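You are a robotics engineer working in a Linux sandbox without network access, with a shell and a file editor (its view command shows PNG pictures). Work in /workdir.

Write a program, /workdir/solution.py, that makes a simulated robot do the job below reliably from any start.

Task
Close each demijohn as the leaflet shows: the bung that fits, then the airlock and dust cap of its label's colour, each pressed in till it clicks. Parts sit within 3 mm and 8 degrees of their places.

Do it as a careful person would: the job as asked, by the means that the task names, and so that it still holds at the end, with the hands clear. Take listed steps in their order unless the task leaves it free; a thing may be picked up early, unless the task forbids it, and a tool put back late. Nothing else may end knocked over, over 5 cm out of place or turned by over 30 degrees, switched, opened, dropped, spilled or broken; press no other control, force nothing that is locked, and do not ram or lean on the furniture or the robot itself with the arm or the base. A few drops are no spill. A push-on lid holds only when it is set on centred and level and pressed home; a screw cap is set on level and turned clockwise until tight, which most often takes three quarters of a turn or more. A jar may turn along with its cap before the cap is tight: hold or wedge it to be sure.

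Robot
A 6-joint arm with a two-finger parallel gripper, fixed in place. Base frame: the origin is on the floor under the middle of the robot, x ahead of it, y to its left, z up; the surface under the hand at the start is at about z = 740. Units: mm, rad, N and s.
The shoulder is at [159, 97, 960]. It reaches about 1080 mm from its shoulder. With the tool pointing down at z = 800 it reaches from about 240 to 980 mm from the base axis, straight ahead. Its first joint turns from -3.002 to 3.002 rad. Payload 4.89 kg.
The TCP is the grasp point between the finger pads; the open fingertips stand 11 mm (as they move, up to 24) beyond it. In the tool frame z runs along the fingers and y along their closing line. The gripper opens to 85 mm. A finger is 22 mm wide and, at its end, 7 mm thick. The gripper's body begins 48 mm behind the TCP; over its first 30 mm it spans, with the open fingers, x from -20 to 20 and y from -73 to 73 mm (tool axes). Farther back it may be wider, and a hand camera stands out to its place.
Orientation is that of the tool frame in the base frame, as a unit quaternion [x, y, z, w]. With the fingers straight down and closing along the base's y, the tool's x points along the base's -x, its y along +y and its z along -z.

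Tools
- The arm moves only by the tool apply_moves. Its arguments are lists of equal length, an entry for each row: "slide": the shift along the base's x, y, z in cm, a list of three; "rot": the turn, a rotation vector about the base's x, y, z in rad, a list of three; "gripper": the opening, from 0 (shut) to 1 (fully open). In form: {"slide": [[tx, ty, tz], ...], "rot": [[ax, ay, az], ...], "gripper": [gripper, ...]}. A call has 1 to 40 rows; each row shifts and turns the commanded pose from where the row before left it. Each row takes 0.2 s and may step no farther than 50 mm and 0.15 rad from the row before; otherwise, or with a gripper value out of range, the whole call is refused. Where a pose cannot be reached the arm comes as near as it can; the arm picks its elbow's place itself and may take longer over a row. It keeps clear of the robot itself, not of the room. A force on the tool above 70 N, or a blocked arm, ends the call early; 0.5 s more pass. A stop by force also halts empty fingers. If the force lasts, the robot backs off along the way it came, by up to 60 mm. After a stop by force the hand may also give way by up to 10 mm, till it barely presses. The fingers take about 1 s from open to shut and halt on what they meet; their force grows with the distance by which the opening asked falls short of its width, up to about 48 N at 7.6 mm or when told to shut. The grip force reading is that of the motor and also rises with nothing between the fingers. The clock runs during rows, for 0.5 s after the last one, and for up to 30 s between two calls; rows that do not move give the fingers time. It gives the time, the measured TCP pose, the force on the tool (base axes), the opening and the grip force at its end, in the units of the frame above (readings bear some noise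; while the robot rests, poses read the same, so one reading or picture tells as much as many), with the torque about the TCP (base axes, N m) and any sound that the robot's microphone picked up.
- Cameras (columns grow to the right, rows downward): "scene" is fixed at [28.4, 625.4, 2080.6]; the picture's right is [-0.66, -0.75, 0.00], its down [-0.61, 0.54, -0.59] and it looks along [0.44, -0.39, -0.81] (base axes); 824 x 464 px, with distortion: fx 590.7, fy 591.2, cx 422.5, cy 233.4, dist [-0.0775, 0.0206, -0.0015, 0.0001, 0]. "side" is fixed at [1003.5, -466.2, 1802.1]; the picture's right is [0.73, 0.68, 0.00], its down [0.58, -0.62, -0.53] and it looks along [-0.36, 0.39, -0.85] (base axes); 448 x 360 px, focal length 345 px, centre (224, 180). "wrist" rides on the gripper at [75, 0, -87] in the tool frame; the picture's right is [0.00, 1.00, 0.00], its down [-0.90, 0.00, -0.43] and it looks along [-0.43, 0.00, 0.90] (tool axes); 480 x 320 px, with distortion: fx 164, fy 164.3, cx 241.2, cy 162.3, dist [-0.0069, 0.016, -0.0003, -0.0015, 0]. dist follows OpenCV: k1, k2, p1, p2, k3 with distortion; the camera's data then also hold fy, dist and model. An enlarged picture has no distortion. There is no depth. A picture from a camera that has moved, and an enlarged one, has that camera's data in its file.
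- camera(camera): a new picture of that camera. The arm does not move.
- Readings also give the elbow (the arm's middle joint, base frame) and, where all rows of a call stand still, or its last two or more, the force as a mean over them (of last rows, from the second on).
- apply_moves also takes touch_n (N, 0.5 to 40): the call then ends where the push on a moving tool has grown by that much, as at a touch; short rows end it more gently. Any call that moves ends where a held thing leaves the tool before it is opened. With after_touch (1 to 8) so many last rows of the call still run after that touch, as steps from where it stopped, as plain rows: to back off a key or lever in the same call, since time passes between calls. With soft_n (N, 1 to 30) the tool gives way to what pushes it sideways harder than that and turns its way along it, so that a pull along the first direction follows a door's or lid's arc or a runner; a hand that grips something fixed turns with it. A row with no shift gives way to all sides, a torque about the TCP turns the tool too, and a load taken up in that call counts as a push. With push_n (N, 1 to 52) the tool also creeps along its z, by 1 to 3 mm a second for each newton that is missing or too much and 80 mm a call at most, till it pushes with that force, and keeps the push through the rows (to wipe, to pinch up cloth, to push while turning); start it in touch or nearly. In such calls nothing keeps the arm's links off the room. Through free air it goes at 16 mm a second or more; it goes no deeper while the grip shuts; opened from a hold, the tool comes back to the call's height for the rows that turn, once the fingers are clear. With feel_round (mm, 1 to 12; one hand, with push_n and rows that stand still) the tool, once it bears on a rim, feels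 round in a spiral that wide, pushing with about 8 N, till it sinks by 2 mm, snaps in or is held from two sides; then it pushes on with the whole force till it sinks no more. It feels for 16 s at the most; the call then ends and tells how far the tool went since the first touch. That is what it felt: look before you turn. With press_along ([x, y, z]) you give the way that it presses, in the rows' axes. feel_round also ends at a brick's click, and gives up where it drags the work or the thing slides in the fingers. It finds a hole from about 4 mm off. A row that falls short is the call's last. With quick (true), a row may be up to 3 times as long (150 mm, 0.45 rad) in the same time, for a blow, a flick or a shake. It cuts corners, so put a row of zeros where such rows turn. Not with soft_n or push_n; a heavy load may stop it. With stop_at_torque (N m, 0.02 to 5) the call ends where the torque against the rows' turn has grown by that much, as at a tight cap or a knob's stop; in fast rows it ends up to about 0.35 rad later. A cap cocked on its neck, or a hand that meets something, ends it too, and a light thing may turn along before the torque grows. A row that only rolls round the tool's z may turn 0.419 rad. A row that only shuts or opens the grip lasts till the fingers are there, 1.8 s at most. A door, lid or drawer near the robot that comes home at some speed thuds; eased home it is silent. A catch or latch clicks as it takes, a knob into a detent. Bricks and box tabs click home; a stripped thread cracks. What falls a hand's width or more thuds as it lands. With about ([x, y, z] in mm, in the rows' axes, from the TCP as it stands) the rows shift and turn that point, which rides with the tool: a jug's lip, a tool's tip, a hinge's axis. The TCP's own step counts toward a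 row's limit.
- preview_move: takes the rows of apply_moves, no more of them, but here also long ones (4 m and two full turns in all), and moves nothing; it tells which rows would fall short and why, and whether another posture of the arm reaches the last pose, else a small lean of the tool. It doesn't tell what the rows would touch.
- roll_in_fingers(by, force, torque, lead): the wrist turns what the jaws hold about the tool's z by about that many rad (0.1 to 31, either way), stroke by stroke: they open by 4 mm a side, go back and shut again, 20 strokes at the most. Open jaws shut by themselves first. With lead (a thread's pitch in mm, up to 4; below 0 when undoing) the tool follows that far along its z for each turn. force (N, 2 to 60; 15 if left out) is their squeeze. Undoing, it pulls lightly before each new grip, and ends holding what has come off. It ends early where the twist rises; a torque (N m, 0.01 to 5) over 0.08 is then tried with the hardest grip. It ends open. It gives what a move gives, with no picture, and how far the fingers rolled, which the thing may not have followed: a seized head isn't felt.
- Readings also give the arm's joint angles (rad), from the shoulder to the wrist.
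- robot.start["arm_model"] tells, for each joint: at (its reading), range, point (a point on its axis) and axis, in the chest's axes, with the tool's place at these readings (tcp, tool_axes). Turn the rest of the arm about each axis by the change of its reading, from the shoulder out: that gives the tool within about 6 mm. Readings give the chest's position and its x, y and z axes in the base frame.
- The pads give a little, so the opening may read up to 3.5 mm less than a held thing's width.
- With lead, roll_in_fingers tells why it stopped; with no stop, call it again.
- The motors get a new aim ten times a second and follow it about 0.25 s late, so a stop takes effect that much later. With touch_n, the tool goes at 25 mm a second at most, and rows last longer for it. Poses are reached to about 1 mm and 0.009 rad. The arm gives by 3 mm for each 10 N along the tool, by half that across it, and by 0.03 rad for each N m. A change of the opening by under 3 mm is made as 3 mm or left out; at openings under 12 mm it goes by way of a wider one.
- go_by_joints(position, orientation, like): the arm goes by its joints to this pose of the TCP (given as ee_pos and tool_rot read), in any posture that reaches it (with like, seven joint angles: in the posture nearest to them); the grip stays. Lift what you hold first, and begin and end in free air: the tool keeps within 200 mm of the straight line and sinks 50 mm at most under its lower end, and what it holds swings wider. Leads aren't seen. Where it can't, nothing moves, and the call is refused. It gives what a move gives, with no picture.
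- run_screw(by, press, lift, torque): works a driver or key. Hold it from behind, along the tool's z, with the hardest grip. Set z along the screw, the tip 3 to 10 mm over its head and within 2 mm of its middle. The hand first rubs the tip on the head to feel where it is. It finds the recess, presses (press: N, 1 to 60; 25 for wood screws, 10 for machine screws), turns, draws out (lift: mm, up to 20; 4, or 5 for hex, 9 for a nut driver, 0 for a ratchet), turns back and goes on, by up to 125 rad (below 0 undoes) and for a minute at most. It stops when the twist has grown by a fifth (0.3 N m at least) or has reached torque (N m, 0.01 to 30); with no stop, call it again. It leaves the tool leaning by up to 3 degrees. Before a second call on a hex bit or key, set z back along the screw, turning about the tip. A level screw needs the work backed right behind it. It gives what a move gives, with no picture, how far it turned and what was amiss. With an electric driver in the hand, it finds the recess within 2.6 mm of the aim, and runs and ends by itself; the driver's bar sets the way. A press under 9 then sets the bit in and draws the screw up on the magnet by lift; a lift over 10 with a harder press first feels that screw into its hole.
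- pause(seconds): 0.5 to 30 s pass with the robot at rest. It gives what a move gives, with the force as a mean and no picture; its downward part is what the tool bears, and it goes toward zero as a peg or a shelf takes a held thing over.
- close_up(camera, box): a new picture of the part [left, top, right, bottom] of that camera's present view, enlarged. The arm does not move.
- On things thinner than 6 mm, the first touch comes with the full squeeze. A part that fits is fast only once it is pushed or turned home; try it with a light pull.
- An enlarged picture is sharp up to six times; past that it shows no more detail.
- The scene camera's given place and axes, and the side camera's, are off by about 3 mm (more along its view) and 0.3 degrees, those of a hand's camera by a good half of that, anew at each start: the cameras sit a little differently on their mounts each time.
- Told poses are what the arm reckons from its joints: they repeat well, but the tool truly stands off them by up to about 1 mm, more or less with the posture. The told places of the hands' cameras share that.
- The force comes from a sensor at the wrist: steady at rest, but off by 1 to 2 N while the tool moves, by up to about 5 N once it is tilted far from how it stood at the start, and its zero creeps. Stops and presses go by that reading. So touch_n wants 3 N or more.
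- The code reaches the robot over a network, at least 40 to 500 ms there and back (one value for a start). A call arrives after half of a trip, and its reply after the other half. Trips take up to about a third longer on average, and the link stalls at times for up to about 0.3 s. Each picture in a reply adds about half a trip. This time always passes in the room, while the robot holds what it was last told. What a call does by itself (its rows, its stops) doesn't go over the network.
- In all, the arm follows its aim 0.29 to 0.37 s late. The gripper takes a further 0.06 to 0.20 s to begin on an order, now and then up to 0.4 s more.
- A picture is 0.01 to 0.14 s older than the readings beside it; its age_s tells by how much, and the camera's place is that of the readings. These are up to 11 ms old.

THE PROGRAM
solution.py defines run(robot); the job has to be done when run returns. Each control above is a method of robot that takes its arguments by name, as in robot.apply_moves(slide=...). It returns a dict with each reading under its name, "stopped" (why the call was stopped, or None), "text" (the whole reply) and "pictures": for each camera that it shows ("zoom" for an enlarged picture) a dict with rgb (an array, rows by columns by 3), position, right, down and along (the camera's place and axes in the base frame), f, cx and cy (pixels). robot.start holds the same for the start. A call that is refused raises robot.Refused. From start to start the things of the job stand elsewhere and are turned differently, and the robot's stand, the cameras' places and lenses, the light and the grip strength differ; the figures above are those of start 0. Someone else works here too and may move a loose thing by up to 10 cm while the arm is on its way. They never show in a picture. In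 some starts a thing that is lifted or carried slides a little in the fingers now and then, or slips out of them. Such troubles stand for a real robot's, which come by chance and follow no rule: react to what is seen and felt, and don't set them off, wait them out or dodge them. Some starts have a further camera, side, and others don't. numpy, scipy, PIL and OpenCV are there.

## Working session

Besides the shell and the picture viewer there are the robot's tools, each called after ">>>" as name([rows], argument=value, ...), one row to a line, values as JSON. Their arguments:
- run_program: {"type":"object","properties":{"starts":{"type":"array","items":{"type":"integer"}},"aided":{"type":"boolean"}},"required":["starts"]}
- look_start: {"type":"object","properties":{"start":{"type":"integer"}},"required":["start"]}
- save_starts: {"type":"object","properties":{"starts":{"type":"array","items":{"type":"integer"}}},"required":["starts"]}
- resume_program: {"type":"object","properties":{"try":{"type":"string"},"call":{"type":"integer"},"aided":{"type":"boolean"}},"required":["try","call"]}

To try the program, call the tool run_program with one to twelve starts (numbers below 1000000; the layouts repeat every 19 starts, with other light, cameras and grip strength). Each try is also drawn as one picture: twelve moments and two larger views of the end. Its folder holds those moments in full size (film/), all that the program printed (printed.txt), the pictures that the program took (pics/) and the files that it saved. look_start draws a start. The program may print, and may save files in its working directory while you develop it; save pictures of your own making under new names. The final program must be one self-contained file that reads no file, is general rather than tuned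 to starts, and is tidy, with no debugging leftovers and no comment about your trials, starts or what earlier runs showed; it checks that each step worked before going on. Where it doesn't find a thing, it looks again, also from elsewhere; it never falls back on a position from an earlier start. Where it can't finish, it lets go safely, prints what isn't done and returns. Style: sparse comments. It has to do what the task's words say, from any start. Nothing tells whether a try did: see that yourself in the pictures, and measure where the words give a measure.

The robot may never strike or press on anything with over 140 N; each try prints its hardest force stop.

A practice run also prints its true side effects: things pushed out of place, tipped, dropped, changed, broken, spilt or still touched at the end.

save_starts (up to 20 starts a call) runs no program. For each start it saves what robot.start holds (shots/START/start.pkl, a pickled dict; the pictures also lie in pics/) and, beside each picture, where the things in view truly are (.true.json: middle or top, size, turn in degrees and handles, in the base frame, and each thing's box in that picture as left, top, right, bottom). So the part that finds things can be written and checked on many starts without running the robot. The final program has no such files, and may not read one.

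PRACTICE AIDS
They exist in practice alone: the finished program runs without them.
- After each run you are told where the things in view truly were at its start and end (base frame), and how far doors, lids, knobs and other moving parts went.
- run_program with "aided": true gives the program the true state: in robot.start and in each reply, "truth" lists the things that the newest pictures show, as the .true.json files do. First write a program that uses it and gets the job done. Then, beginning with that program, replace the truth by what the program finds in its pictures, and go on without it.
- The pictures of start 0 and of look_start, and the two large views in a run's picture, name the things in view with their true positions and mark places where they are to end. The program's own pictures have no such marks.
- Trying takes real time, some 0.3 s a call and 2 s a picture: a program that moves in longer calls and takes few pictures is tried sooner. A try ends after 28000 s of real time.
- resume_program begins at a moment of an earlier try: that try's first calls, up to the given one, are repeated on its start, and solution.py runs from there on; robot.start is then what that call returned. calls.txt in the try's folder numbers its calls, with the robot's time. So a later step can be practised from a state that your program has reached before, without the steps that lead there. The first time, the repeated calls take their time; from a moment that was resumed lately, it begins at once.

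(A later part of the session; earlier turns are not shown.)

```bash
cd /workdir && cat dev/d_vision.py
```

```text
class View:
    """A picture with its camera."""

    def __init__(self, picture):
        self.position = np.array(picture["position"], float)
        self.axes = np.column_stack([picture[key] for key in ("right", "down", "along")])
        self.focal = np.array([picture["f"], picture.get("fy", picture["f"])], float)
        self.centre = np.array([picture["cx"], picture["cy"]], float)
        self.dist = np.array(picture.get("dist", np.zeros(5)), float)
        self.rgb = np.asarray(picture["rgb"], np.float32) / 255
        self.size = np.array(self.rgb.shape[1::-1])
        self.masks, self.fields = {}, {}
        smooth = np.clip(cv2.GaussianBlur(self.rgb, (0, 0), 0.7), 0, 1)
        hue, saturation, self.value = cv2.split(cv2.cvtColor(smooth, cv2.COLOR_RGB2HSV))
        wood = saturation[(np.abs(hue - 36) < 12) & (saturation > 0.18) & (self.value > 0.35)]
        if wood.size > 0.1 * hue.size:      # strong light washes colours out: bring the wood back to its own
            smooth **= np.clip(np.log(1 - WOOD_SATURATION) / np.log(1.001 - np.median(wood)), 0.9, 1.8)
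        self.hue, self.saturation, _ = cv2.split(cv2.cvtColor(smooth, cv2.COLOR_RGB2HSV))

    def project(self, points):
        local = (points - self.position) @ self.axes
        flat = local[..., :2] / np.maximum(local[..., 2:], 1e-3)
        r2 = np.minimum((flat * flat).sum(-1, keepdims=True), 4)
        return self.centre + self.focal * flat * (1 + self.dist[0] * r2 + self.dist[1] * r2 * r2)

    def behind(self, point, z):
        """The point at height z that appears where this one does."""
        return point + (self.position - point) * (z - point[2]) / (self.position[2] - point[2])

    def shows(self, pixels, border=0):
        return ((pixels >= border) & (pixels <= self.size - 1 - border)).all(-1)

    def sample(self, image, points):
        """An image's values where the points appear; zero outside the picture."""
        pixels = np.clip(self.project(points), -9, 9999).astype(np.float32).reshape(-1, points.shape[-2], 2)
        values = cv2.remap(np.asarray(image, np.float32), pixels, None, cv2.INTER_LINEAR)
        return values.reshape(points.shape[:-1] + image.shape[2:])

    def mask(self, colour):
        if colour in self.masks:
            return self.masks[colour]
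        if colour == "lip":     # the deepest green in a close picture of a neck
            red, green, _ = cv2.split(cv2.GaussianBlur(self.rgb, (0, 0), 1))
            mask = green - red > max(0.6 * np.percentile(green - red, 98.5), 0.06)
        else:
            shades = [ranges for name, ranges in COLOURS.items() if name.endswith(colour)]
            mask = np.any([((self.hue - hue_from) % 360 <= hue_to - hue_from) & (self.saturation >= least)
                           & (self.saturation <= most) & (self.value >= darkest)
                           for (hue_from, hue_to), (least, most), darkest in shades], 0)
        return self.masks.setdefault(colour, mask.astype(np.float32))

    def patches(self, mask, z):
        """The middles at height z of a mask's patches, and their areas in square mm."""
        _, _, stats, middles = cv2.connectedComponentsWithStats(mask.astype(np.uint8))
        for pixels, middle in zip(stats[1:, cv2.CC_STAT_AREA], middles[1:]):
            ray = self.axes @ np.r_[(middle - self.centre) / self.focal, 1]
            if ray[2] < -0.1:
                depth = (z - self.position[2]) / ray[2]
                yield self.position + depth * ray, pixels * depth ** 2 / self.focal.prod() / length(ray)

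    def holes(self, z):
        """Small dark spots in something of the wood's colour, as points at height z."""
        span = 2 * int(8 * self.focal[0] / (self.position[2] - z)) + 3
        around = cv2.morphologyEx(self.value, cv2.MORPH_CLOSE, np.ones((span, span)))
        ring = 10 * heading(np.arange(12) * np.pi / 6)
        return [spot for spot, area in self.patches(self.value < 0.55 * around, z)
                if 12 < area < 170 and self.sample(self.mask("tan"), spot + ring).mean() > 0.7]

    def bumps(self, z):
        """Places at height z where light and shade stand out from the even wood, the plainest first."""
        span = 2 * int(13 * self.focal[0] / (self.position[2] - z)) + 3
        even = cv2.medianBlur((self.value * 255).astype(np.uint8), 2 * span + 1) / 255
        contrast = cv2.GaussianBlur(np.minimum(np.abs(self.value - even) / (even + 0.05), 0.3), (0, 0), span / 3)
        peaks = (contrast == cv2.dilate(contrast, np.ones((span, span)))) & (contrast > 0.05)
        spots = [spot for spot, _ in self.patches(peaks & (cv2.blur(self.mask("tan"), (span, span)) > 0.7), z)]
        return sorted(spots, key=lambda spot: -self.sample(contrast, spot[None])[0])

    def edge_normals(self, points, tangents):
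        """What the edge field reads where an edge runs along these tangents."""
        run = unit(self.project(points + 0.1 * tangents) - self.project(points))
        return np.column_stack([run[:, 1] ** 2 - run[:, 0] ** 2, -2 * run[:, 0] * run[:, 1]])

    def edge_field(self, blur):
        """Edges as doubled-angle vectors, weak and strong ones alike near unit length."""
        if blur not in self.fields:
            smooth = cv2.GaussianBlur(self.rgb, (0, 0), blur) * blur * 2.5 / 8
            gx, gy = cv2.Sobel(smooth, -1, 1, 0), cv2.Sobel(smooth, -1, 0, 1)
            xx, yy, xy = (gx * gx).sum(-1), (gy * gy).sum(-1), (gx * gy).sum(-1)
            strength = np.sqrt(xx + yy) + 1e-6
            nearby = cv2.dilate(strength, np.ones((2 * int(2 * blur) + 1,) * 2))
            self.fields[blur] = np.dstack([xx - yy, 2 * xy]) / (strength * (nearby + 0.05))[..., None]
        return self.fields[blur]


def refine(score, mean, root, count=300, keep=25):
    """One round of a cross-entropy search: the new mean and spread."""
    samples = mean + RANDOM.standard_normal((count, len(mean))) @ root.T
    best = samples[np.argsort(-score(samples))[:keep]]
    spread = 0.6 * np.cov(best.T) + 0.4 * (best - mean).T @ (best - mean) / keep + 0.05 * root @ root.T
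    return best.mean(0), np.linalg.cholesky(spread)


@dataclass
class Fit:
    centre: np.ndarray
    axis: np.ndarray
    edge: float = 0.0   # how well the model's edges lie on the picture's
    fill: float = 0.0   # share of the model that has the right colour
    spill: float = 0.0  # share of its surroundings that has it too
    echo: float = 0.0   # how well the edges still match a little way off, as they do on straight lines

    @property
    def score(self):
        return self.edge + 0.5 * (self.fill - self.spill)

    def convincing(self, colour, least_edge=0.28):
        """Cork has the table's colour, so its edges alone must tell; the bungs' colours are common in a room."""
        if colour == "tan":
            return self.edge > max(least_edge, self.echo + 0.13) and self.fill > 0.6
        if colour in ("white", "orange"):
            least_edge = max(least_edge, self.echo + 0.13 + 0.5 * self.spill)
        return self.edge > least_edge and self.fill > 0.3 and self.spill < 0.5 * self.fill


class Outline:
    """How a shape in some pose looks in a picture: its edges, and points in and round its silhouette.
    hidden tells which points the picture can't show; squash is a linear map that deforms the shape."""

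    def __init__(self, view, shape, middle, axis, hidden=None, squash=np.eye(3), count=500):
        eye = np.linalg.solve(squash, view.position - middle)
        points, tangents = shape.edges(axis, eye)
        sheet = RANDOM.uniform(-1, 1, (count, 2)) @ np.array(across(unit(eye))) * (shape.size + 4)
        rays = sheet[:, None] + np.linspace(-1, 1, 40)[:, None] * shape.size * unit(sheet - eye)[:, None]
        inside = shape.covers(rays, axis, shape.section).any(1)

        def shown(offsets):
            placed = middle + offsets @ squash
            return view.shows(view.project(placed), 2) & (True if hidden is None else ~hidden(placed))

        seen, usable = shown(points), shown(sheet)
        self.view, self.middle, self.colour = view, middle, view.mask(shape.colour)
        self.points, self.sheet, self.inside = points[seen] @ squash, sheet[usable] @ squash, inside[usable]
        self.normals = view.edge_normals(middle + self.points, tangents[seen] @ squash)
        self.visible = seen.sum() >= 20 and min(self.inside.sum(), (~self.inside).sum()) >= count / 50

    def match(self, shifts, spins, blur):
        """Edge, fill and spill of the shape when it is shifted and turned in these ways."""
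        placed = self.middle + shifts[:, None] + np.vstack([self.points, self.sheet]) @ np.swapaxes(turn(spins), 1, 2)
        edge = (self.view.sample(self.view.edge_field(blur), placed[:, :len(self.points)]) * self.normals).sum(-1)
        tint = self.view.sample(self.colour, placed[:, len(self.points):])
        return edge.mean(1), tint[:, self.inside].mean(1), tint[:, ~self.inside].mean(1)


def fit(view, shape, centre, axis, shifts, spins=(), by_colour=True, rounds=10, **options):
    """Fit a shape to a picture. It may move by about these shifts and turn by about these rotation vectors."""
    spins = np.reshape(spins, (-1, 3))
    moves, spins = np.vstack([shifts, 0 * spins]), np.vstack([0 * shifts, spins])
    mean, root = np.zeros(len(moves)), np.eye(len(moves))
    scale = view.focal[0] / length(view.position - centre)
    for step in range(rounds + 1):
        middle, up = centre + mean @ moves, turn(mean @ spins) @ axis
        outline = Outline(view, shape, middle, up, **options)
        if not outline.visible:
            return Fit(middle, up)
        unsure = scale * (np.linalg.norm(root.T @ moves) + np.linalg.norm(root.T @ spins) * shape.half) / 2
        blur = 1.2 if step > rounds - 3 else float(1.2 * 2 ** np.clip(np.round(np.log2(unsure / 3)), 0, 2))

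        def score(samples):
            edge, fill, spill = outline.match((samples - mean) @ moves, (samples - mean) @ spins, blur)
            return edge + (by_colour and step < rounds - 3) * (fill - spill) - 0.004 * (samples ** 2).sum(1)

        if step < rounds:
            mean, root = refine(score, mean, root)
    aside = 7 * heading(np.arange(36) * np.pi / 18) @ view.axes.T
    edge, fill, spill = outline.match(np.vstack([np.zeros(3), aside]), np.zeros((1, 3)), 1.2)
    return Fit(middle, up, edge[0], fill[0], spill[0], edge[1:].max())


def crate_guesses(views, middle, table):
    """Places and long directions where three green necks stand in a row on wood, the likeliest first."""
    cell = 8.0
    floor = grid(middle * [1, 1, 0] + table * UP, 1100, cell)
    jar, wood = np.zeros(floor.shape[:2], np.float32), np.zeros(floor.shape[:2], np.float32)
    for view in views:
        lip = cv2.blur(view.sample(view.mask("green"), floor + (NECK_HEIGHT - 4) * UP), (5, 5))
        glass = view.sample(view.mask("glass"), floor + (NECK_HEIGHT - 55) * UP)
        jar += (lip + 0.2) * np.maximum(cv2.blur(glass, (9, 9)) - cv2.blur(glass, (41, 41)), 0)
        wood += view.sample(view.mask("wood"), floor)
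    wood = cv2.blur(np.minimum(wood, 1), (5, 5))

    def shifted(image, by):
        return ndimage.shift(image, -np.round(by[:2] / cell), order=0)

    angles = np.radians(np.arange(0, 180, 5))
    scores = []
    for along, side in zip(heading(angles), heading(angles + np.pi / 2)):
        row = sum(np.sqrt(np.abs(shifted(jar, k * NECK_PITCH * along))) for k in (-1, 0, 1))
        left, right = (sum(shifted(wood, k * 170 * along + s * off * side) for k in (-1, 0, 1) for off in (140, 240))
                       for s in (-1, 1))
        scores.append(row * np.minimum(np.minimum(left, right), 2.5))
    in_reach = np.abs(length((floor - middle)[..., :2]) - 630) < 300
    best, angle = np.max(scores, 0) * in_reach, angles[np.argmax(scores, 0)]
    peaks = np.argwhere((best == ndimage.maximum_filter(best, 31)) & (best > 0.3 * best.max()))
    peaks = sorted(map(tuple, peaks), key=lambda peak: -best[peak])
    return [(floor[peak], heading(angle[peak])) for peak in peaks[:3]]


def resting_axes(part, axis, sight):
    """The ways of resting that look much like this one, and that this line of sight can tell from it."""
    if abs(axis[2]) > 0.7:
        return [-UP] if part.kind == "airlock" else [UP, -UP]
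    level = unit(axis * [1, 1, 0])
    if part.kind == "bung":
        return [level, np.cos(BUNG_LEAN) * level + np.sin(BUNG_LEAN) * UP]
    return [level, -level] if part.kind == "cap" and abs(sight @ level) > 0.3 else [level]


def recognise(view, part, spot, floor, hidden):
    """The part's best fit to a picture, among all the ways that it can rest on a floor near a spot."""
    shifts = grid(np.zeros(3), 28, 2).reshape(-1, 3)
    seeds = []
    for direction in (UP, *heading(np.arange(20) * np.pi / 10)):
        found = []
        for axis in resting_axes(part, direction, unit(spot - view.position)):
            middle = view.behind(spot, floor + part.shape.depth(axis))
            outline = Outline(view, part.shape, middle, axis, hidden, count=150)
            if outline.visible:
                edge, fill, spill = outline.match(shifts, np.zeros((1, 3)), 2.4)
                scores = edge + 0.7 * (part.colour != "tan") * (fill - spill)
                found.append((scores.max() + 0.1 * abs(direction[2]), middle + shifts[np.argmax(scores)], axis))
        seeds += sorted(found, key=lambda seed: -seed[0])[:1]
    fits = [fit_resting(view, part, *seed[1:], floor, hidden) for seed in sorted(seeds, key=lambda seed: -seed[0])[:4]]
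    return max(fits, key=lambda found: found.score, default=Fit(spot, UP))


def fit_resting(view, part, centre, axis, floor, hidden, unsure=2):
    """Fit a part that rests on a floor in about this pose; of a standing one, also tell which end is up."""
    standing = abs(axis[2]) > 0.7
    shifts, spins = np.diag([unsure, unsure, 0.7]), [] if standing else [0.12 * UP]
    ways = resting_axes(part, axis, unit(centre - view.position))
    fits = [fit(view, part.shape, view.behind(centre, floor + part.shape.depth(way)), way, shifts, spins,
                by_colour=part.colour != "tan", hidden=hidden) for way in ways]
    if standing and part.telltale:
        angles = np.arange(48) * np.pi / 24
        ring = fits[1].centre - part.telltale[0] * UP + part.telltale[1] * heading(angles)
        normals = view.edge_normals(ring, heading(angles + np.pi / 2))
        if np.percentile((view.sample(view.edge_field(1.2), ring) * normals).sum(1), 30) > 0.17:
            return fits[1]
    return max(fits, key=lambda found: found.edge)


def fit_lips(view, lips, guess):
    """The best fit of each size of lip to a picture of a neck from above."""
    rings = ndimage.binary_fill_holes(ndimage.binary_closing(view.mask("lip"), iterations=2))
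    spots = [spot for spot, area in view.patches(rings, guess[2]) if 500 < area < 2500][:2] or [guess]
    return [max((fit(view, lip, spot + rise * UP, UP, np.diag([3, 3, 3])) for spot in spots for rise in (-4, 4)),
                key=lambda found: found.score) for lip in lips]


def find_leaflet(views, middle, back):
    """The middle of the leaflet's lower edge and the direction of that edge, or None."""
    papers = [cv2.GaussianBlur(np.clip(2 * view.rgb.min(-1) - view.rgb.max(-1), 0, 1), (0, 0), 0.7) for view in views]
    steps, ones = np.linspace(-0.9, 0.9, 8), np.ones(8)
    border = np.column_stack([np.r_[steps, steps, -ones, ones], np.r_[-ones, ones, steps, steps]])
    outward = np.trunc(border)

    def score(samples, margin):
        along = heading(samples[:, 2:])
        up = np.sin(LEAFLET_LEAN) * np.cross(along, UP) + np.cos(LEAFLET_LEAN) * UP
        foot = middle + np.pad(samples[:, None, :2], ((0, 0), (0, 0), (0, 1)))
        inner, outer = ((border + (0, 1)) * LEAFLET_SIZE / 2 + sign * margin * outward for sign in (-1, 1))
        inner, outer = (foot + on[:, :1] * along + on[:, 1:] * up for on in (inner, outer))
        return sum((np.clip(view.sample(paper, inner) - view.sample(paper, outer), -0.3, 0.3)
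                    * view.shows(view.project(outer))).mean(1) for view, paper in zip(views, papers))

    facing = np.arctan2(back[1], back[0]) + np.pi / 2
    samples = (0, 0, facing) + RANDOM.uniform(-1, 1, (30000, 3)) * (750, 750, 0.8)
    found = []
    for mean in samples[np.argsort(-score(samples, 40))[:8]]:
        root = np.diag([25, 25, 0.12])
        for margin in (30, 25, 20, 15, 10, 8, 6, 5, 5):
            mean, root = refine(lambda tried: score(tried, margin), mean, root)
        found.append((score(mean[None], 6)[0], *mean))
    contrast, x, y, angle = max(found)
    return (middle + (x, y, 0), heading(angle)) if contrast > 0.12 else None


def find_block(views, table):
    """The airlock block, by its row of three holes: its middle and long direction, or None."""
    for view in views:
        holes = view.holes(table + BLOCK_HEIGHT)
        for a, b in itertools.combinations(holes, 2):
            if abs(length(a - b) - 2 * BLOCK_PITCH) < 8 and any(length(c - (a + b) / 2) < 5 for c in holes):
                return (a + b) / 2 - BLOCK_HEIGHT * UP, unit(b - a)
    return None


def read_labels(views, jars):
    """The label colours of the demijohns, in their order."""
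    colours = ("red", "yellow", "blue")
    spokes = heading(np.arange(48) * np.pi / 24)
    votes = np.zeros((3, 3))
    for view, (i, jar) in itertools.product(views, enumerate(jars)):
        band = jar.rim - LABEL_BELOW_RIM * UP + BODY_RADIUS * spokes
        facing = (unit(view.position - band) * spokes).sum(1) > 0.25
        votes[i] += [view.sample(view.mask(colour), band) @ facing for colour in colours]
    order = max(itertools.permutations(range(3)), key=lambda order: np.sqrt(votes[range(3), order]).sum())
    if np.sort(votes[range(3), order])[1] < 4:
        raise Trouble("the labels can't be read")
    return [colours[k] for k in order]


class Eyes:
    """Takes enlarged pictures with the hand's camera."""

    def __init__(self, robot, arm):
        self.robot, self.arm = robot, arm
        self.lens = View(robot.start["pictures"]["wrist"])
        self.mount = arm.R.T @ (self.lens.position - arm.p)
        self.mount_axes = arm.R.T @ self.lens.axes
        self.error = np.zeros(3)    # told place of the camera less its true one, in the tool frame

    def take(self, box):
        box = [int(round(edge)) for edge in box]
        view = View(self.robot.close_up(camera="wrist", box=box)["pictures"]["zoom"])
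        view.position -= self.arm.R @ self.error
        return view

    def overviews(self):
        """New pictures of the fixed cameras."""
        names = [name for name in self.robot.start["pictures"] if name != "wrist"]
        return [View(self.robot.camera(camera=name)["pictures"][name]) for name in names]

    def behind_hand(self, points):
        """Which points the fingers or the palm hide from the camera."""
        arm, eye = self.arm, self.mount - self.error
        rays = (points - arm.p) @ arm.R - eye
        share = (np.linspace(-1, 1, 7)[:, None] * (FINGER_HALF_WIDTH + 1) - eye[0]) / np.minimum(rays[:, 0], -1e-3)
        x, y, z = np.moveaxis(eye + np.minimum(share, 1)[..., None] * rays, -1, 0)
        finger = (np.abs(y) > arm.gap / 2 - 1.2) & (np.abs(y) < arm.gap / 2 + 40) & (z < tip_depth(arm.gap) + 1.5)
        return ((np.abs(x) < FINGER_HALF_WIDTH + 1.1) & (finger | (z < -44))).any(0)

    def wide(self):
        """All that the camera sees above the open fingers."""
        width, height = self.lens.size
        return self.take((0.22 * width, 4, 0.78 * width, 0.57 * height))

    def close(self, point, radius):
        """A picture that holds a ball of this radius round the point."""
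        self.lens.position = self.arm.p + self.arm.R @ (self.mount - self.error)
        self.lens.axes = self.arm.R @ self.mount_axes
        size = self.lens.size
        ball = self.lens.project(point + radius * np.vstack([self.lens.axes.T[:2], -self.lens.axes.T[:2]]))
        half = np.clip((np.ptp(ball, axis=0) / size).max(), 1 / 6, 1) * size / 2
        middle = np.clip(ball.mean(0), half, size - half)
        return self.take(np.r_[middle - half, middle + half])
```

```bash
cd /workdir && cat dev/e_job.py
```

```text
class Job:
    def __init__(self, robot):
        self.robot = robot
        self.parts = make_parts()
        self.room = Room(self.parts)
        self.kinematics = Kinematics(robot.start)
        self.plan = Planner(self.kinematics, self.room)
        self.arm = Arm(robot, self.kinematics)
        self.eyes = Eyes(robot, self.arm)
        self.held, self.hold = None, None
        self.sightings = []     # of the necks: (which one, the tool's orientation, where it seemed to be)

    # Moving

    def travel(self, p, R):
        goal, margin = self.kinematics.inverse(p, R)
        if margin < -0.03:
            raise Trouble("a pose is out of reach")
        load = self.hold.balls(self.held) if self.held else ()
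        self.arm.follow(self.plan.route(self.arm.joints, goal, self.arm.gap, load, self.held))

    def look_from_above(self, spot, height, facing=None, aside=0):
        """Bring the camera over a spot, or as near to that as the arm reaches."""
        out = unit((spot - self.kinematics.base) * [1, 1, 0])
        bearing = np.arctan2(out[1], out[0])
        poses = []
        for yaw, lean, short in itertools.product(np.radians(np.arange(-165, 166, 15)), np.radians([0, 12, 24, 36]),
                                                  np.arange(0, 0.9, 0.1)):
            R = turn(lean * np.cross(out, UP)) @ turn((bearing + yaw) * UP) @ TOOL_DOWN
            camera = spot + aside + height * (UP - short * out)
            sight = R.T @ unit(spot - camera)
            off_middle = np.hypot(np.arctan2(-sight[0], sight[2]) - 0.14, 0.6 * sight[1])
            if off_middle < 0.33:
                cost = 8 * short + 2 * off_middle + (0 if facing is None else 2 * (lean - R[:, 0] @ facing))
                poses.append((camera - R @ self.eyes.mount, R, cost))
        p, R, cost = (np.array(column) for column in zip(*poses))
        q, clear, margin = self.plan.rate(p, R, np.zeros((1, 3)), FULL_GAP)
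        cost = cost + self.plan.penalty(clear - 15, margin) + 0.3 * np.abs(q - self.arm.joints).max(1)
        if not np.isfinite(cost.min()):
            raise Trouble("there is no place to look from")
        self.arm.fingers(FULL_GAP)
        self.travel(p[np.argmin(cost)], R[np.argmin(cost)])

    def press_pose(self, point, gap, jar=None):
        """A pose with the fingertips straight down on a point."""
        tips = Hold(np.array([0, 0, tip_depth(gap)]), -UP, gap - PLAY)
        cost, p, R = self.plan.puts(tips, point, UP, jar, self.arm.joints)
        if not np.isfinite(cost):
            raise Trouble("there is no room for the hand")
        return p, R

    # Looking round

    def find_demijohns(self):
        views = [View(picture) for picture in self.robot.start["pictures"].values()]
        base = self.kinematics.base * [1, 1, 0]
        for bearing in (0, 0.9, -0.9, None):
            for middle, along in crate_guesses(views, base, self.room.table):
                try:
                    self.measure_necks(middle, along)
                    return views
                except Trouble as why:
                    print(f"looking again: {why}")
            if bearing is not None:
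                self.look_from_above(base + 520 * heading(bearing) + self.room.table * UP, 560)
                views = self.eyes.overviews() + views[-3:] + [self.eyes.wide()]
        raise Trouble("the demijohns were not found")

    def measure_necks(self, middle, along):
        """Look down each neck; the middle one also with the hand turned round, which shows the camera's error."""
        room, lips = self.room, make_lips()
        room.crate = (middle, along)
        room.jars = [Demijohn(middle + k * NECK_PITCH * along + NECK_HEIGHT * UP) for k in (-1, 0, 1)]
        looks = []
        for i, side in ((0, 1), (1, 1), (1, -1), (2, -1)):
            jar = room.jars[i]
            self.look_from_above(jar.rim, 190, side * along)
            fits = fit_lips(self.eyes.close(jar.rim, 45), lips, jar.rim)
            if not any(found.convincing("lip") for found in fits):
                raise Trouble("no neck is there")
            jar.rim[:2] = max(fits, key=lambda found: found.score).centre[:2]
            looks.append((i, self.arm.R, fits))

        def mismatch(order):
            """A lip of the wrong size fits only at another height than its neighbours."""
            chosen = [fits[order[i]] for i, _, fits in looks]
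            doubts = sum(not found.convincing("lip") for found in chosen)
            return np.ptp([found.centre[2] for found in chosen]) + 20 * doubts

        order = min(itertools.permutations(range(3)), key=mismatch)
        if mismatch(order) > 10:
            raise Trouble("the necks' sizes aren't clear")
        for jar, k in zip(room.jars, order):
            jar.lip = lips[k]
        self.sightings = [(i, R, fits[order[i]].centre) for i, R, fits in looks]
        self.calibrate()

    def calibrate(self, table=None):
        """Solve for the necks' places and the camera's error; its height needs the table's, as felt."""
        rows, values = [np.c_[np.zeros((3, 7)), 0.05 * np.eye(3)]], [np.zeros(3)]
        for i, R, seen in self.sightings:
            rows.append(np.c_[np.eye(3, 2) @ np.eye(6)[2 * i:2 * i + 2], UP, R])
            values.append(seen)
        if table is not None:
            rows.append(100 * np.eye(10)[6:7])
            values.append([100 * (table + NECK_HEIGHT)])
        solution = np.linalg.lstsq(np.vstack(rows), np.concatenate(values), rcond=None)[0]
        room, rims = self.room, np.c_[solution[:6].reshape(3, 2), np.full(3, solution[6])]
        self.eyes.error = solution[7:]
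        rise, room.table = solution[6] - NECK_HEIGHT - room.table, solution[6] - NECK_HEIGHT
        room.crate = (rims.mean(0) - NECK_HEIGHT * UP, unit(rims[2] - rims[0]))
        for jar, rim in zip(room.jars, rims):
            jar.rim = rim
        for point in [part.centre for part in self.parts] + [thing[0] for thing in (room.block, room.leaflet) if thing]:
            if point is not None:
                point[2] += rise

    def feel_table(self):
        arm = self.arm
        for spot in self.free_spots()[:40:10]:
            self.look_from_above(spot, 200)
            if self.is_bare(spot):
                p, R = self.press_pose(spot, 40)
                arm.fingers(40)
                self.travel(p + 30 * UP, R)
                arm.reach(p + 14 * UP)
                touched = not arm.line(p - 12 * UP, step=2, touch_n=4)
                table = arm.p[2] - tip_depth(arm.gap)
                arm.reach(p + 30 * UP, within=4)
                if touched:
                    return self.calibrate(table)
        raise Trouble("the table's top was not felt")

    def is_bare(self, spot):
        view = self.eyes.close(spot, 70)
        patch = grid(spot, 45, 3).reshape(-1, 3)
        patch = patch[view.shows(view.project(patch), 2) & ~self.eyes.behind_hand(patch)]
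        holes = [hole for hole in view.holes(spot[2] + 27) if length(hole - spot) < 75]
        return len(patch) > 300 and view.sample(view.mask("tan"), patch).mean() > 0.93 and not holes

    def survey_spots(self):
        middle, along = self.room.crate
        along = along * np.sign(along @ (self.arm.p - middle))
        return [middle + a * along + b * self.room.back
                for a, b in ((310, -150), (310, 140), (0, 160), (0, -160), (-310, -150), (-310, 140))]

    def survey(self, views):
        """Look over the table: for what is in the way, the labels and the parts."""
        room = self.room
        room.leaflet = find_leaflet(views, room.crate[0], room.back)
        wides = []
        for spot in self.survey_spots():
            self.look_from_above(spot, 470)
            wides.append(self.eyes.wide())
            room.block = room.block or find_block(wides[-1:], room.table)
            self.spot([part for part in self.parts if part.centre is None], wides[-1])
        views = views + wides + self.eyes.overviews()
        room.leaflet = find_leaflet(views, room.crate[0], room.back)
        room.chart(views)
        for part in self.parts:
            if part.centre is not None and not room.on_map(room.to_edge, part.centre) > 0:
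                part.centre = part.last_seen = None
        for jar, colour in zip(room.jars, read_labels(views, room.jars)):
            jar.colour = colour

    def candidates(self, view, part):
        """Places in a picture where the part might be, the likeliest first."""
        room, bumps = self.room, []
        if part.colour == "tan":
            spots = [hole for hole in view.holes(room.table + 2 * part.half)
                     if room.block is None or to_box(hole, *room.block, BLOCK_HALF, 60) > 0]
            if part.last_seen is not None:      # it may lie on its side, with no hole in view
                bumps = [bump for bump in view.bumps(room.table + 15) if room.distance(bump) > 10]
        else:
            mask = ndimage.binary_opening(view.mask(part.colour))
            spots = [spot for spot, area in view.patches(mask, room.table + 15) if 200 < area < 3500]
        if part.last_seen is not None:
            spots.sort(key=lambda spot: length(spot - part.last_seen))
        known = part.mistaken + [other.centre for other in self.parts if other is not part and other.centre is not None]
        return [spot for spot in spots + bumps if not room.hides(view.position, spot)
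                and (room.to_edge is None or room.on_map(room.to_edge, spot) > 0)
                and all(length((spot - centre)[:2]) > 15 for centre in known)]

    def spot(self, parts, wide):
        """Look closely at whatever might be one of these parts."""
        seen = []
        for part in parts:
            for spot in self.candidates(wide, part)[:5]:
                view = next((view for place, view in seen if length(place - spot) < 10), None)
                if view is None:
                    view = self.eyes.close(spot, 55)
                    seen.append((spot, view))
                if self.accept(part, recognise(view, part, spot, self.room.table, self.eyes.behind_hand), 0.34):
                    break

    def accept(self, part, found, least_edge):
        if not found.convincing(part.colour, least_edge) or self.room.distance(found.centre, loose=False) < 0:
            return False
        part.centre, part.axis, part.last_seen = found.centre, found.axis, found.centre
        return True

    def search_places(self, part):
        """Where to look, and from how high: near where it was, where the fixed cameras hint at it, then everywhere."""
        middle, along = self.room.crate
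        near = middle if part.last_seen is None else part.last_seen
        yield near, 400
        hints = [spot for view in self.eyes.overviews() for spot in self.candidates(view, part)[:3]]
        visited = []
        for spot in sorted(hints, key=lambda spot: length(spot - near)):
            if all(length(spot - other) > 60 for other in visited):
                visited.append(spot)
                yield spot, 330
        for spot in sorted(self.survey_spots(), key=lambda spot: length(spot - near)):
            yield spot, 470
        for a, b in ((-150, 260), (150, 130), (150, -300), (550, -250), (550, 150),
                     (-150, -300), (-550, -250), (-550, 150)):
            yield middle + a * along + b * self.room.back, 380

    def search(self, part):
        """Find a part that isn't where it was."""
        for spot, height in self.search_places(part):
            with contextlib.suppress(Trouble):
                self.look_from_above(np.r_[spot[:2], self.room.table], height)
                wide = self.eyes.wide()
                self.room.block = find_block([wide], self.room.table) or self.room.block
                self.spot([part], wide)
            if part.centre is not None:
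                return
        if not part.mistaken:
            raise Lost("it was not found")
        part.mistaken = []
        self.search(part)

    def locate(self, part):
        """Look closely at where the part is thought to be; False if it is gone."""
        view = self.eyes.close(part.centre, part.shape.size + 20)
        table, hidden = self.room.table, self.eyes.behind_hand
        if self.accept(part, fit_resting(view, part, part.centre, part.axis, table, hidden, 3), 0.3):
            return True
        place, part.centre = part.centre, None
        for spot in [place] + self.candidates(view, part)[:2]:
            if self.accept(part, recognise(view, part, spot, table, hidden), 0.3):
                return True
        part.mistaken.append(place)
        return False

    def look_aslant(self, cap):
        """A cap on its edge shows which end is open only when it is seen from one side; False if it is gone."""
        inward = cap.axis * np.sign(cap.axis @ (self.kinematics.base - cap.centre))
        with contextlib.suppress(Trouble):
            self.look_from_above(cap.centre, 190, aside=95 * inward)
            self.locate(cap)
        return cap.centre is not None

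    def measure_hold(self):
        """See how the part sits in the fingers; False if that isn't clear."""
        arm, hold, part = self.arm, self.hold, self.held
        if not self.gripping(hold):
            raise Trouble("it has left the fingers")
        centre, axis = arm.p + arm.R @ hold.centre, arm.R @ hold.axis
        view = self.eyes.close(centre, part.shape.size + 10)
        ray, hinge = unit(centre - view.position), arm.R[:, 1]
        squash = np.eye(3) - part.soft * max(1 - arm.gap / hold.width, 0) * np.outer(hinge, hinge)

        def refit(angle, aside, along, spins, by_colour):
            shifts = np.array([aside * np.cross(ray, hinge), along * ray, 0.7 * hinge])
            return fit(view, part.shape, centre, turn(angle * hinge) @ axis, shifts, np.outer(spins, hinge), by_colour,
                       hidden=self.eyes.behind_hand, squash=squash)

        best = refit(0, 2, 0.4, [], False)
        stands_out = part.colour not in ("tan", "white") and best.spill < 0.5

        def merit(found):
            return found.score if stands_out else found.edge

        angles = [0] if best.edge > 0.4 else [0, -0.3, 0.3, -0.7, 0.7]
        slid = max((refit(angle, 4, 4, [0.12], stands_out) for angle in angles), key=merit)
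        if merit(slid) > merit(best) + 0.08:
            best = slid
        if best.edge > 0.28:
            hold.centre, hold.axis = arm.R.T @ (best.centre - arm.p), arm.R.T @ best.axis
        return best.edge > 0.28

    def measure_mouth(self, jar):
        """The middle of the opening that takes the next part."""
        shape = jar.fitted[-1].shape if jar.fitted else jar.lip
        mouth, top = jar.top, shape.corners[:, 0].max()
        sunk = mouth[2] - top - shape.half + jar.fitted[-1].sinks if jar.fitted else 0
        view = self.eyes.close(mouth - 5 * UP, 34)
        ray = unit(mouth - view.position)
        trust = np.diag([0.25, 0.25, 1.5]) + 1.5 * np.outer(ray, ray)       # a picture says little about depth
        shifts = np.linalg.cholesky(np.linalg.inv(trust)).T
        found = fit(view, shape, mouth - top * UP, UP, shifts, by_colour=self.arm.R[2, 2] < -0.8,
                    hidden=lambda points: (points[:, 2] < sunk) | self.eyes.behind_hand(points))
        if found.edge < 0.18 or length(found.centre + top * UP - mouth) > 6:
            raise Trouble(f"the {jar.colour} demijohn's opening doesn't look as it should")
        return found.centre + top * UP

    # Taking and putting down

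    def seat(self, part, jar):
        """Where the part's middle is when it is home."""
        return jar.top + (part.half - part.sinks) * UP

    def direct_grasp(self, part, jar, grasps):
        """The best grasp from which the part can go straight into its seat: (cost, p, R, hold)."""
        best, put_cost, seat = (np.inf,), {}, self.seat(part, jar)
        for cost, p, R, hold in grasps:
            slant = round(np.degrees(np.arctan2(-hold.axis[0], -hold.axis[2])))
            if cost < best[0] and -40 < slant < 100 and not hold.by_ends:
                if slant not in put_cost:
                    put_cost[slant] = self.plan.puts(hold, seat, UP, jar, look=True)[0] + 0.012 * max(slant - 60, 0)
                if cost + put_cost[slant] < best[0]:
                    best = (cost + put_cost[slant], p, R, hold)
        return best

    def pick(self, part, jar=None):
        """Take the part; True if the grasp lets it go straight into the jar's seat."""
        arm = self.arm
        for _ in range(5):
            if part.centre is None:
                self.search(part)
            if part.kind == "cap" and abs(part.axis[2]) < 0.7 and not self.look_aslant(part):
                continue
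            grasps = self.plan.grasps(part)
            if not grasps:
                if part.blocked:
                    raise Lost("it can't be grasped where it lies")
                part.blocked, part.centre = True, None
                continue
            direct = self.direct_grasp(part, jar, grasps) if jar else (np.inf,)
            straight = direct[0] < grasps[0][0] + 3
            _, p, R, hold = direct if straight else grasps[0]
            part.shunned.append(R)
            self.travel(p - 55 * R[:, 2], R)
            arm.fingers(hold.gap)
            part.shunned.pop()
            centre, axis = part.centre, part.axis
            if self.locate(part) and length(part.centre - centre) < 5 and part.axis @ axis > 0.99:
                break
        else:
            raise Trouble("it doesn't stay in place")
        R = swing(axis, part.axis) @ R
        p = part.centre - R @ hold.centre
        arm.reach(p - 42 * R[:, 2], R)
        arrived = arm.line(p, step=5, touch_n=6) or length(arm.p - p) < 3
        if arrived:
            hold.centre = arm.R.T @ (part.centre - arm.p) * [1, 0, 1]
            hold.axis = unit(arm.R.T @ part.axis * ([0, 1, 0] if hold.by_ends else [1, 0, 1]))
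            arm.fingers(0.0 if part.kind == "airlock" and not hold.by_ends else hold.width - 6)
        if not arrived or not self.gripping(hold):
            arm.fingers(hold.gap)
            arm.reach(p - 55 * R[:, 2], within=4)
            part.shunned.append(R)
            raise Trouble("the fingers did not get hold of it")
        self.held, self.hold = part, hold
        part.centre, part.shunned, part.mistaken, part.blocked = None, [], [], False
        arm.reach(arm.p - 40 * R[:, 2], within=4)
        return straight

    def gripping(self, hold):
        return hold.width - 5 < self.arm.gap < hold.width + 4 and self.arm.squeeze > 3

    def empty_hand(self):
        """Put down what is held, or notice that it is gone and where it would have fallen."""
        if self.held:
            self.arm.stay()
            if self.gripping(self.hold):
                self.put_down()
            else:
                self.held.last_seen, self.held = self.arm.p, None

    def let_go(self):
        self.held.last_seen, self.held = self.arm.p, None
        self.arm.fingers(self.hold.gap)
        self.arm.reach(self.arm.p - 45 * self.arm.R[:, 2], within=4)

    def free_spots(self):
        """Places on bare table with room for the hand, the handiest first."""
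        room = self.room
        spots = grid(room.crate[0], 500, 20).reshape(-1, 3)
        spots = spots[(room.on_map(room.to_edge, spots) > 110) & ((spots - room.crate[0]) @ room.back < 0)]
        space = np.minimum(room.distance(spots + 15 * UP), room.distance(spots + 15 * UP, loose=False) - 40)
        reach = length((spots - self.kinematics.base)[:, :2])
        cost = 150 / np.maximum(space - 35, 1) + np.abs(reach - 540) / 60 + length(spots - self.arm.p) / 300
        cost += np.maximum(580 - length(spots[:, :2] - MAST), 0) / 50
        return spots[np.argsort(cost)]

    def put_down(self):
        """Set the held part down where, and in such a way that, it is easy to take again."""
        part, arm = self.held, self.arm
        for centre, axis in self.resting_poses(part):
            cost, p, R = self.plan.puts(self.hold, centre, axis, near=arm.joints)
            if cost < 2.5 and self.plan.tips_clear(p, R, self.hold.gap):
                break
        else:
            raise Trouble(f"there is no place to put the {part.name} down")
        self.travel(p + 40 * UP, R)
        self.measure_hold()
        level = swing(arm.R @ self.hold.axis, axis) @ arm.R
        if self.plan.tips_clear(centre - level @ self.hold.centre, level, self.hold.gap):
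            R = level
        p = centre - R @ self.hold.centre
        arm.reach(p + 30 * UP, R, within=3)
        arm.line(p - 4 * UP, step=3, touch_n=4)
        self.let_go()
        part.centre, part.axis = centre, axis

    def resting_poses(self, part):
        """Middles and axes with which the part could rest on free table, the most useful first."""
        spots = self.free_spots()[:80:5]
        stands = part.kind != "airlock"
        for spot in spots:
            if stands:
                yield spot + part.half * UP, UP
            inward = unit((self.kinematics.base - spot) * [1, 1, 0])
            for angle in np.radians([0, 30, -30, 60, -60, 90, -90]):
                yield spot + part.radius * UP, turn(angle * UP) @ inward
        if stands:
            yield from ((spot + part.half * UP, -UP) for spot in spots)

    # Fitting

    def insert(self, part, jar):
        """Bring the held part into its seat as far as the fingers allow."""
        arm = self.arm
        for _ in range(4):
            for _ in range(3):
                cost, p, R = self.plan.puts(self.hold, self.seat(part, jar), UP, jar, arm.joints, look=True)
                if not np.isfinite(cost):
                    return False
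                self.travel(p + (part.sinks + 26) * UP + self.plan.look_offset(R), R)
                if not self.measure_hold() and not part.doubted:
                    part.doubted = True
                    return False
                if (arm.R @ self.hold.axis)[2] > 0.9994:
                    break
            mouth = self.measure_mouth(jar)
            foot = self.hold.centre - part.half * self.hold.axis
            arm.reach(mouth + 22 * UP - arm.R @ foot, within=3)
            arm.reach(mouth + 5 * UP - arm.R @ foot, within=0.7)
            arm.line(arm.p - (part.sinks + 8) * UP, step=2, touch_n=12)
            self.log("depth", part.name, round(mouth[2] - (arm.p + arm.R @ foot)[2], 1), arm.force)
            if mouth[2] - (arm.p + arm.R @ foot)[2] < part.sinks / 2:
                arm.stay(push_n=12, feel_round=4, press_along=[0, 0, -1])
                self.log("felt", round(mouth[2] - (arm.p + arm.R @ foot)[2], 1), arm.force, arm.p + arm.R @ foot - mouth)
            if mouth[2] - (arm.p + arm.R @ foot)[2] > part.sinks / 2:
                return True
            arm.reach(arm.p + 28 * UP, within=4)
        return False

    def press(self, limit):
        """Push down in steps till a click is heard or the force is reached."""
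        arm, clicks = self.arm, self.arm.clicks
        for _ in range(14):
            if arm.clicks > clicks or arm.force[2] > limit or not arm.rows(-3.5 * UP, np.zeros(3)):
                break
        self.log("pressed", arm.p, arm.force, arm.clicks > clicks)

    def press_from_above(self, part, jar):
        """Press the part home with the fingertips; tells how far it then stands proud."""
        arm = self.arm
        gap = 22.0 if part.kind == "airlock" else 13.0
        p, R = self.press_pose(jar.top, gap, jar)
        arm.fingers(gap)
        self.travel(p + 28 * UP, R)
        arm.reach(p + 20 * UP)
        if not arm.line(p - 3 * UP, step=2, touch_n=5):
            self.log("touch top", arm.p - p, arm.force)
            self.press(55)
        proud = arm.p[2] - p[2]
        self.log("top at", arm.p - p)
        arm.reach(p + 28 * UP, within=4)
        return proud

    def mount(self, part, jar):
        """One attempt to bring the part from wherever it is into its seat."""
        arm = self.arm
        if not part.inserted:
            if not self.pick(part, jar):
                return self.put_down()
            part.clicks_before = arm.clicks
            if not self.insert(part, jar):
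                return self.put_down()
            if part.kind == "airlock" and arm.clicks == part.clicks_before:
                self.press(40)
            part.inserted = True
            jar.fitted.append(part)
            self.let_go()
        if arm.clicks == part.clicks_before:
            proud = self.press_from_above(part, jar)
            if arm.clicks == part.clicks_before and proud < -2:
                part.inserted = False
                jar.fitted.pop()
                raise Trouble("it is not in its seat")
            if arm.clicks == part.clicks_before and proud > 0.5:
                raise Trouble("it did not click")
        part.home = True

    def persist(self, part, step, done, attempts=14):
        """Repeat a step till it is done, starting each time with an empty hand."""
        for _ in range(attempts):
            try:
                if done():
                    return
                self.empty_hand()
                step()
            except Trouble as why:
                print(f"{part.name}: {why}")
                if isinstance(why, Lost):
                    return

    def awkward(self, part):
        """Whether the demijohns will be in the way of taking the part, once its turn has come."""
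        if part.centre is None or part.inserted:
            return False
        self.room.least_stack = STACK_HEIGHTS[part.kind]
        grasps = self.plan.grasps(part)
        self.room.least_stack = 0.0
        return not grasps or (grasps[0][0] > 2.2 and grasps[0][0] > self.plan.grasps(part)[0][0] + 0.7)

    def fetch(self, part):
        self.pick(part)
        self.put_down()

    def prepare(self, part):
        """Find the part, and bring it to the front while that is still easy."""
        if part.centre is None and not part.inserted:
            self.persist(part, lambda: self.search(part), lambda: part.centre is not None, 1)
        if self.awkward(part):
            self.log("fetching", part.name)
            self.persist(part, lambda: self.fetch(part), lambda: part.centre is not None and not self.awkward(part), 4)

    def work(self):
        self.survey(self.find_demijohns())
        self.feel_table()
        by_size = sorted(self.room.jars, key=lambda jar: -jar.lip.radius)
        jar_of = dict(zip([part for part in self.parts if part.kind == "bung"], by_size))
        jar_of.update({part: jar for part in self.parts for jar in by_size if part.colour == jar.colour})
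        for level, kind in enumerate(STACK_HEIGHTS):
            for part in self.parts:
                self.prepare(part)
            todo = [part for part in self.parts
                    if part.kind == kind and sum(below.home for below in jar_of[part].fitted) == level]
            todo.sort(key=lambda part: -length(jar_of[part].rim - self.kinematics.base))
            for part in todo + todo:    # the farthest first; a second round for what did not work
                self.persist(part, lambda: self.mount(part, jar_of[part]), lambda: part.home)

    def finish(self):
        """Put down what is still held and take the hand clear."""
        if self.held:
            self.persist(self.held, self.empty_hand, lambda: not self.held, 3)
        if self.room.crate is not None and not self.held:
            self.look_from_above(self.room.crate[0] - 200 * self.room.back, 480)


def run(robot):
    job = Job(robot)
    for step in (job.work, job.finish):
        try:
            step()
        except (Trouble, robot.Refused) as why:
            print(f"stopped: {why}")
    left = [part.name for part in job.parts if not part.home]
    print("not done: " + ", ".join(left) if left else "all three demijohns are closed")
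```

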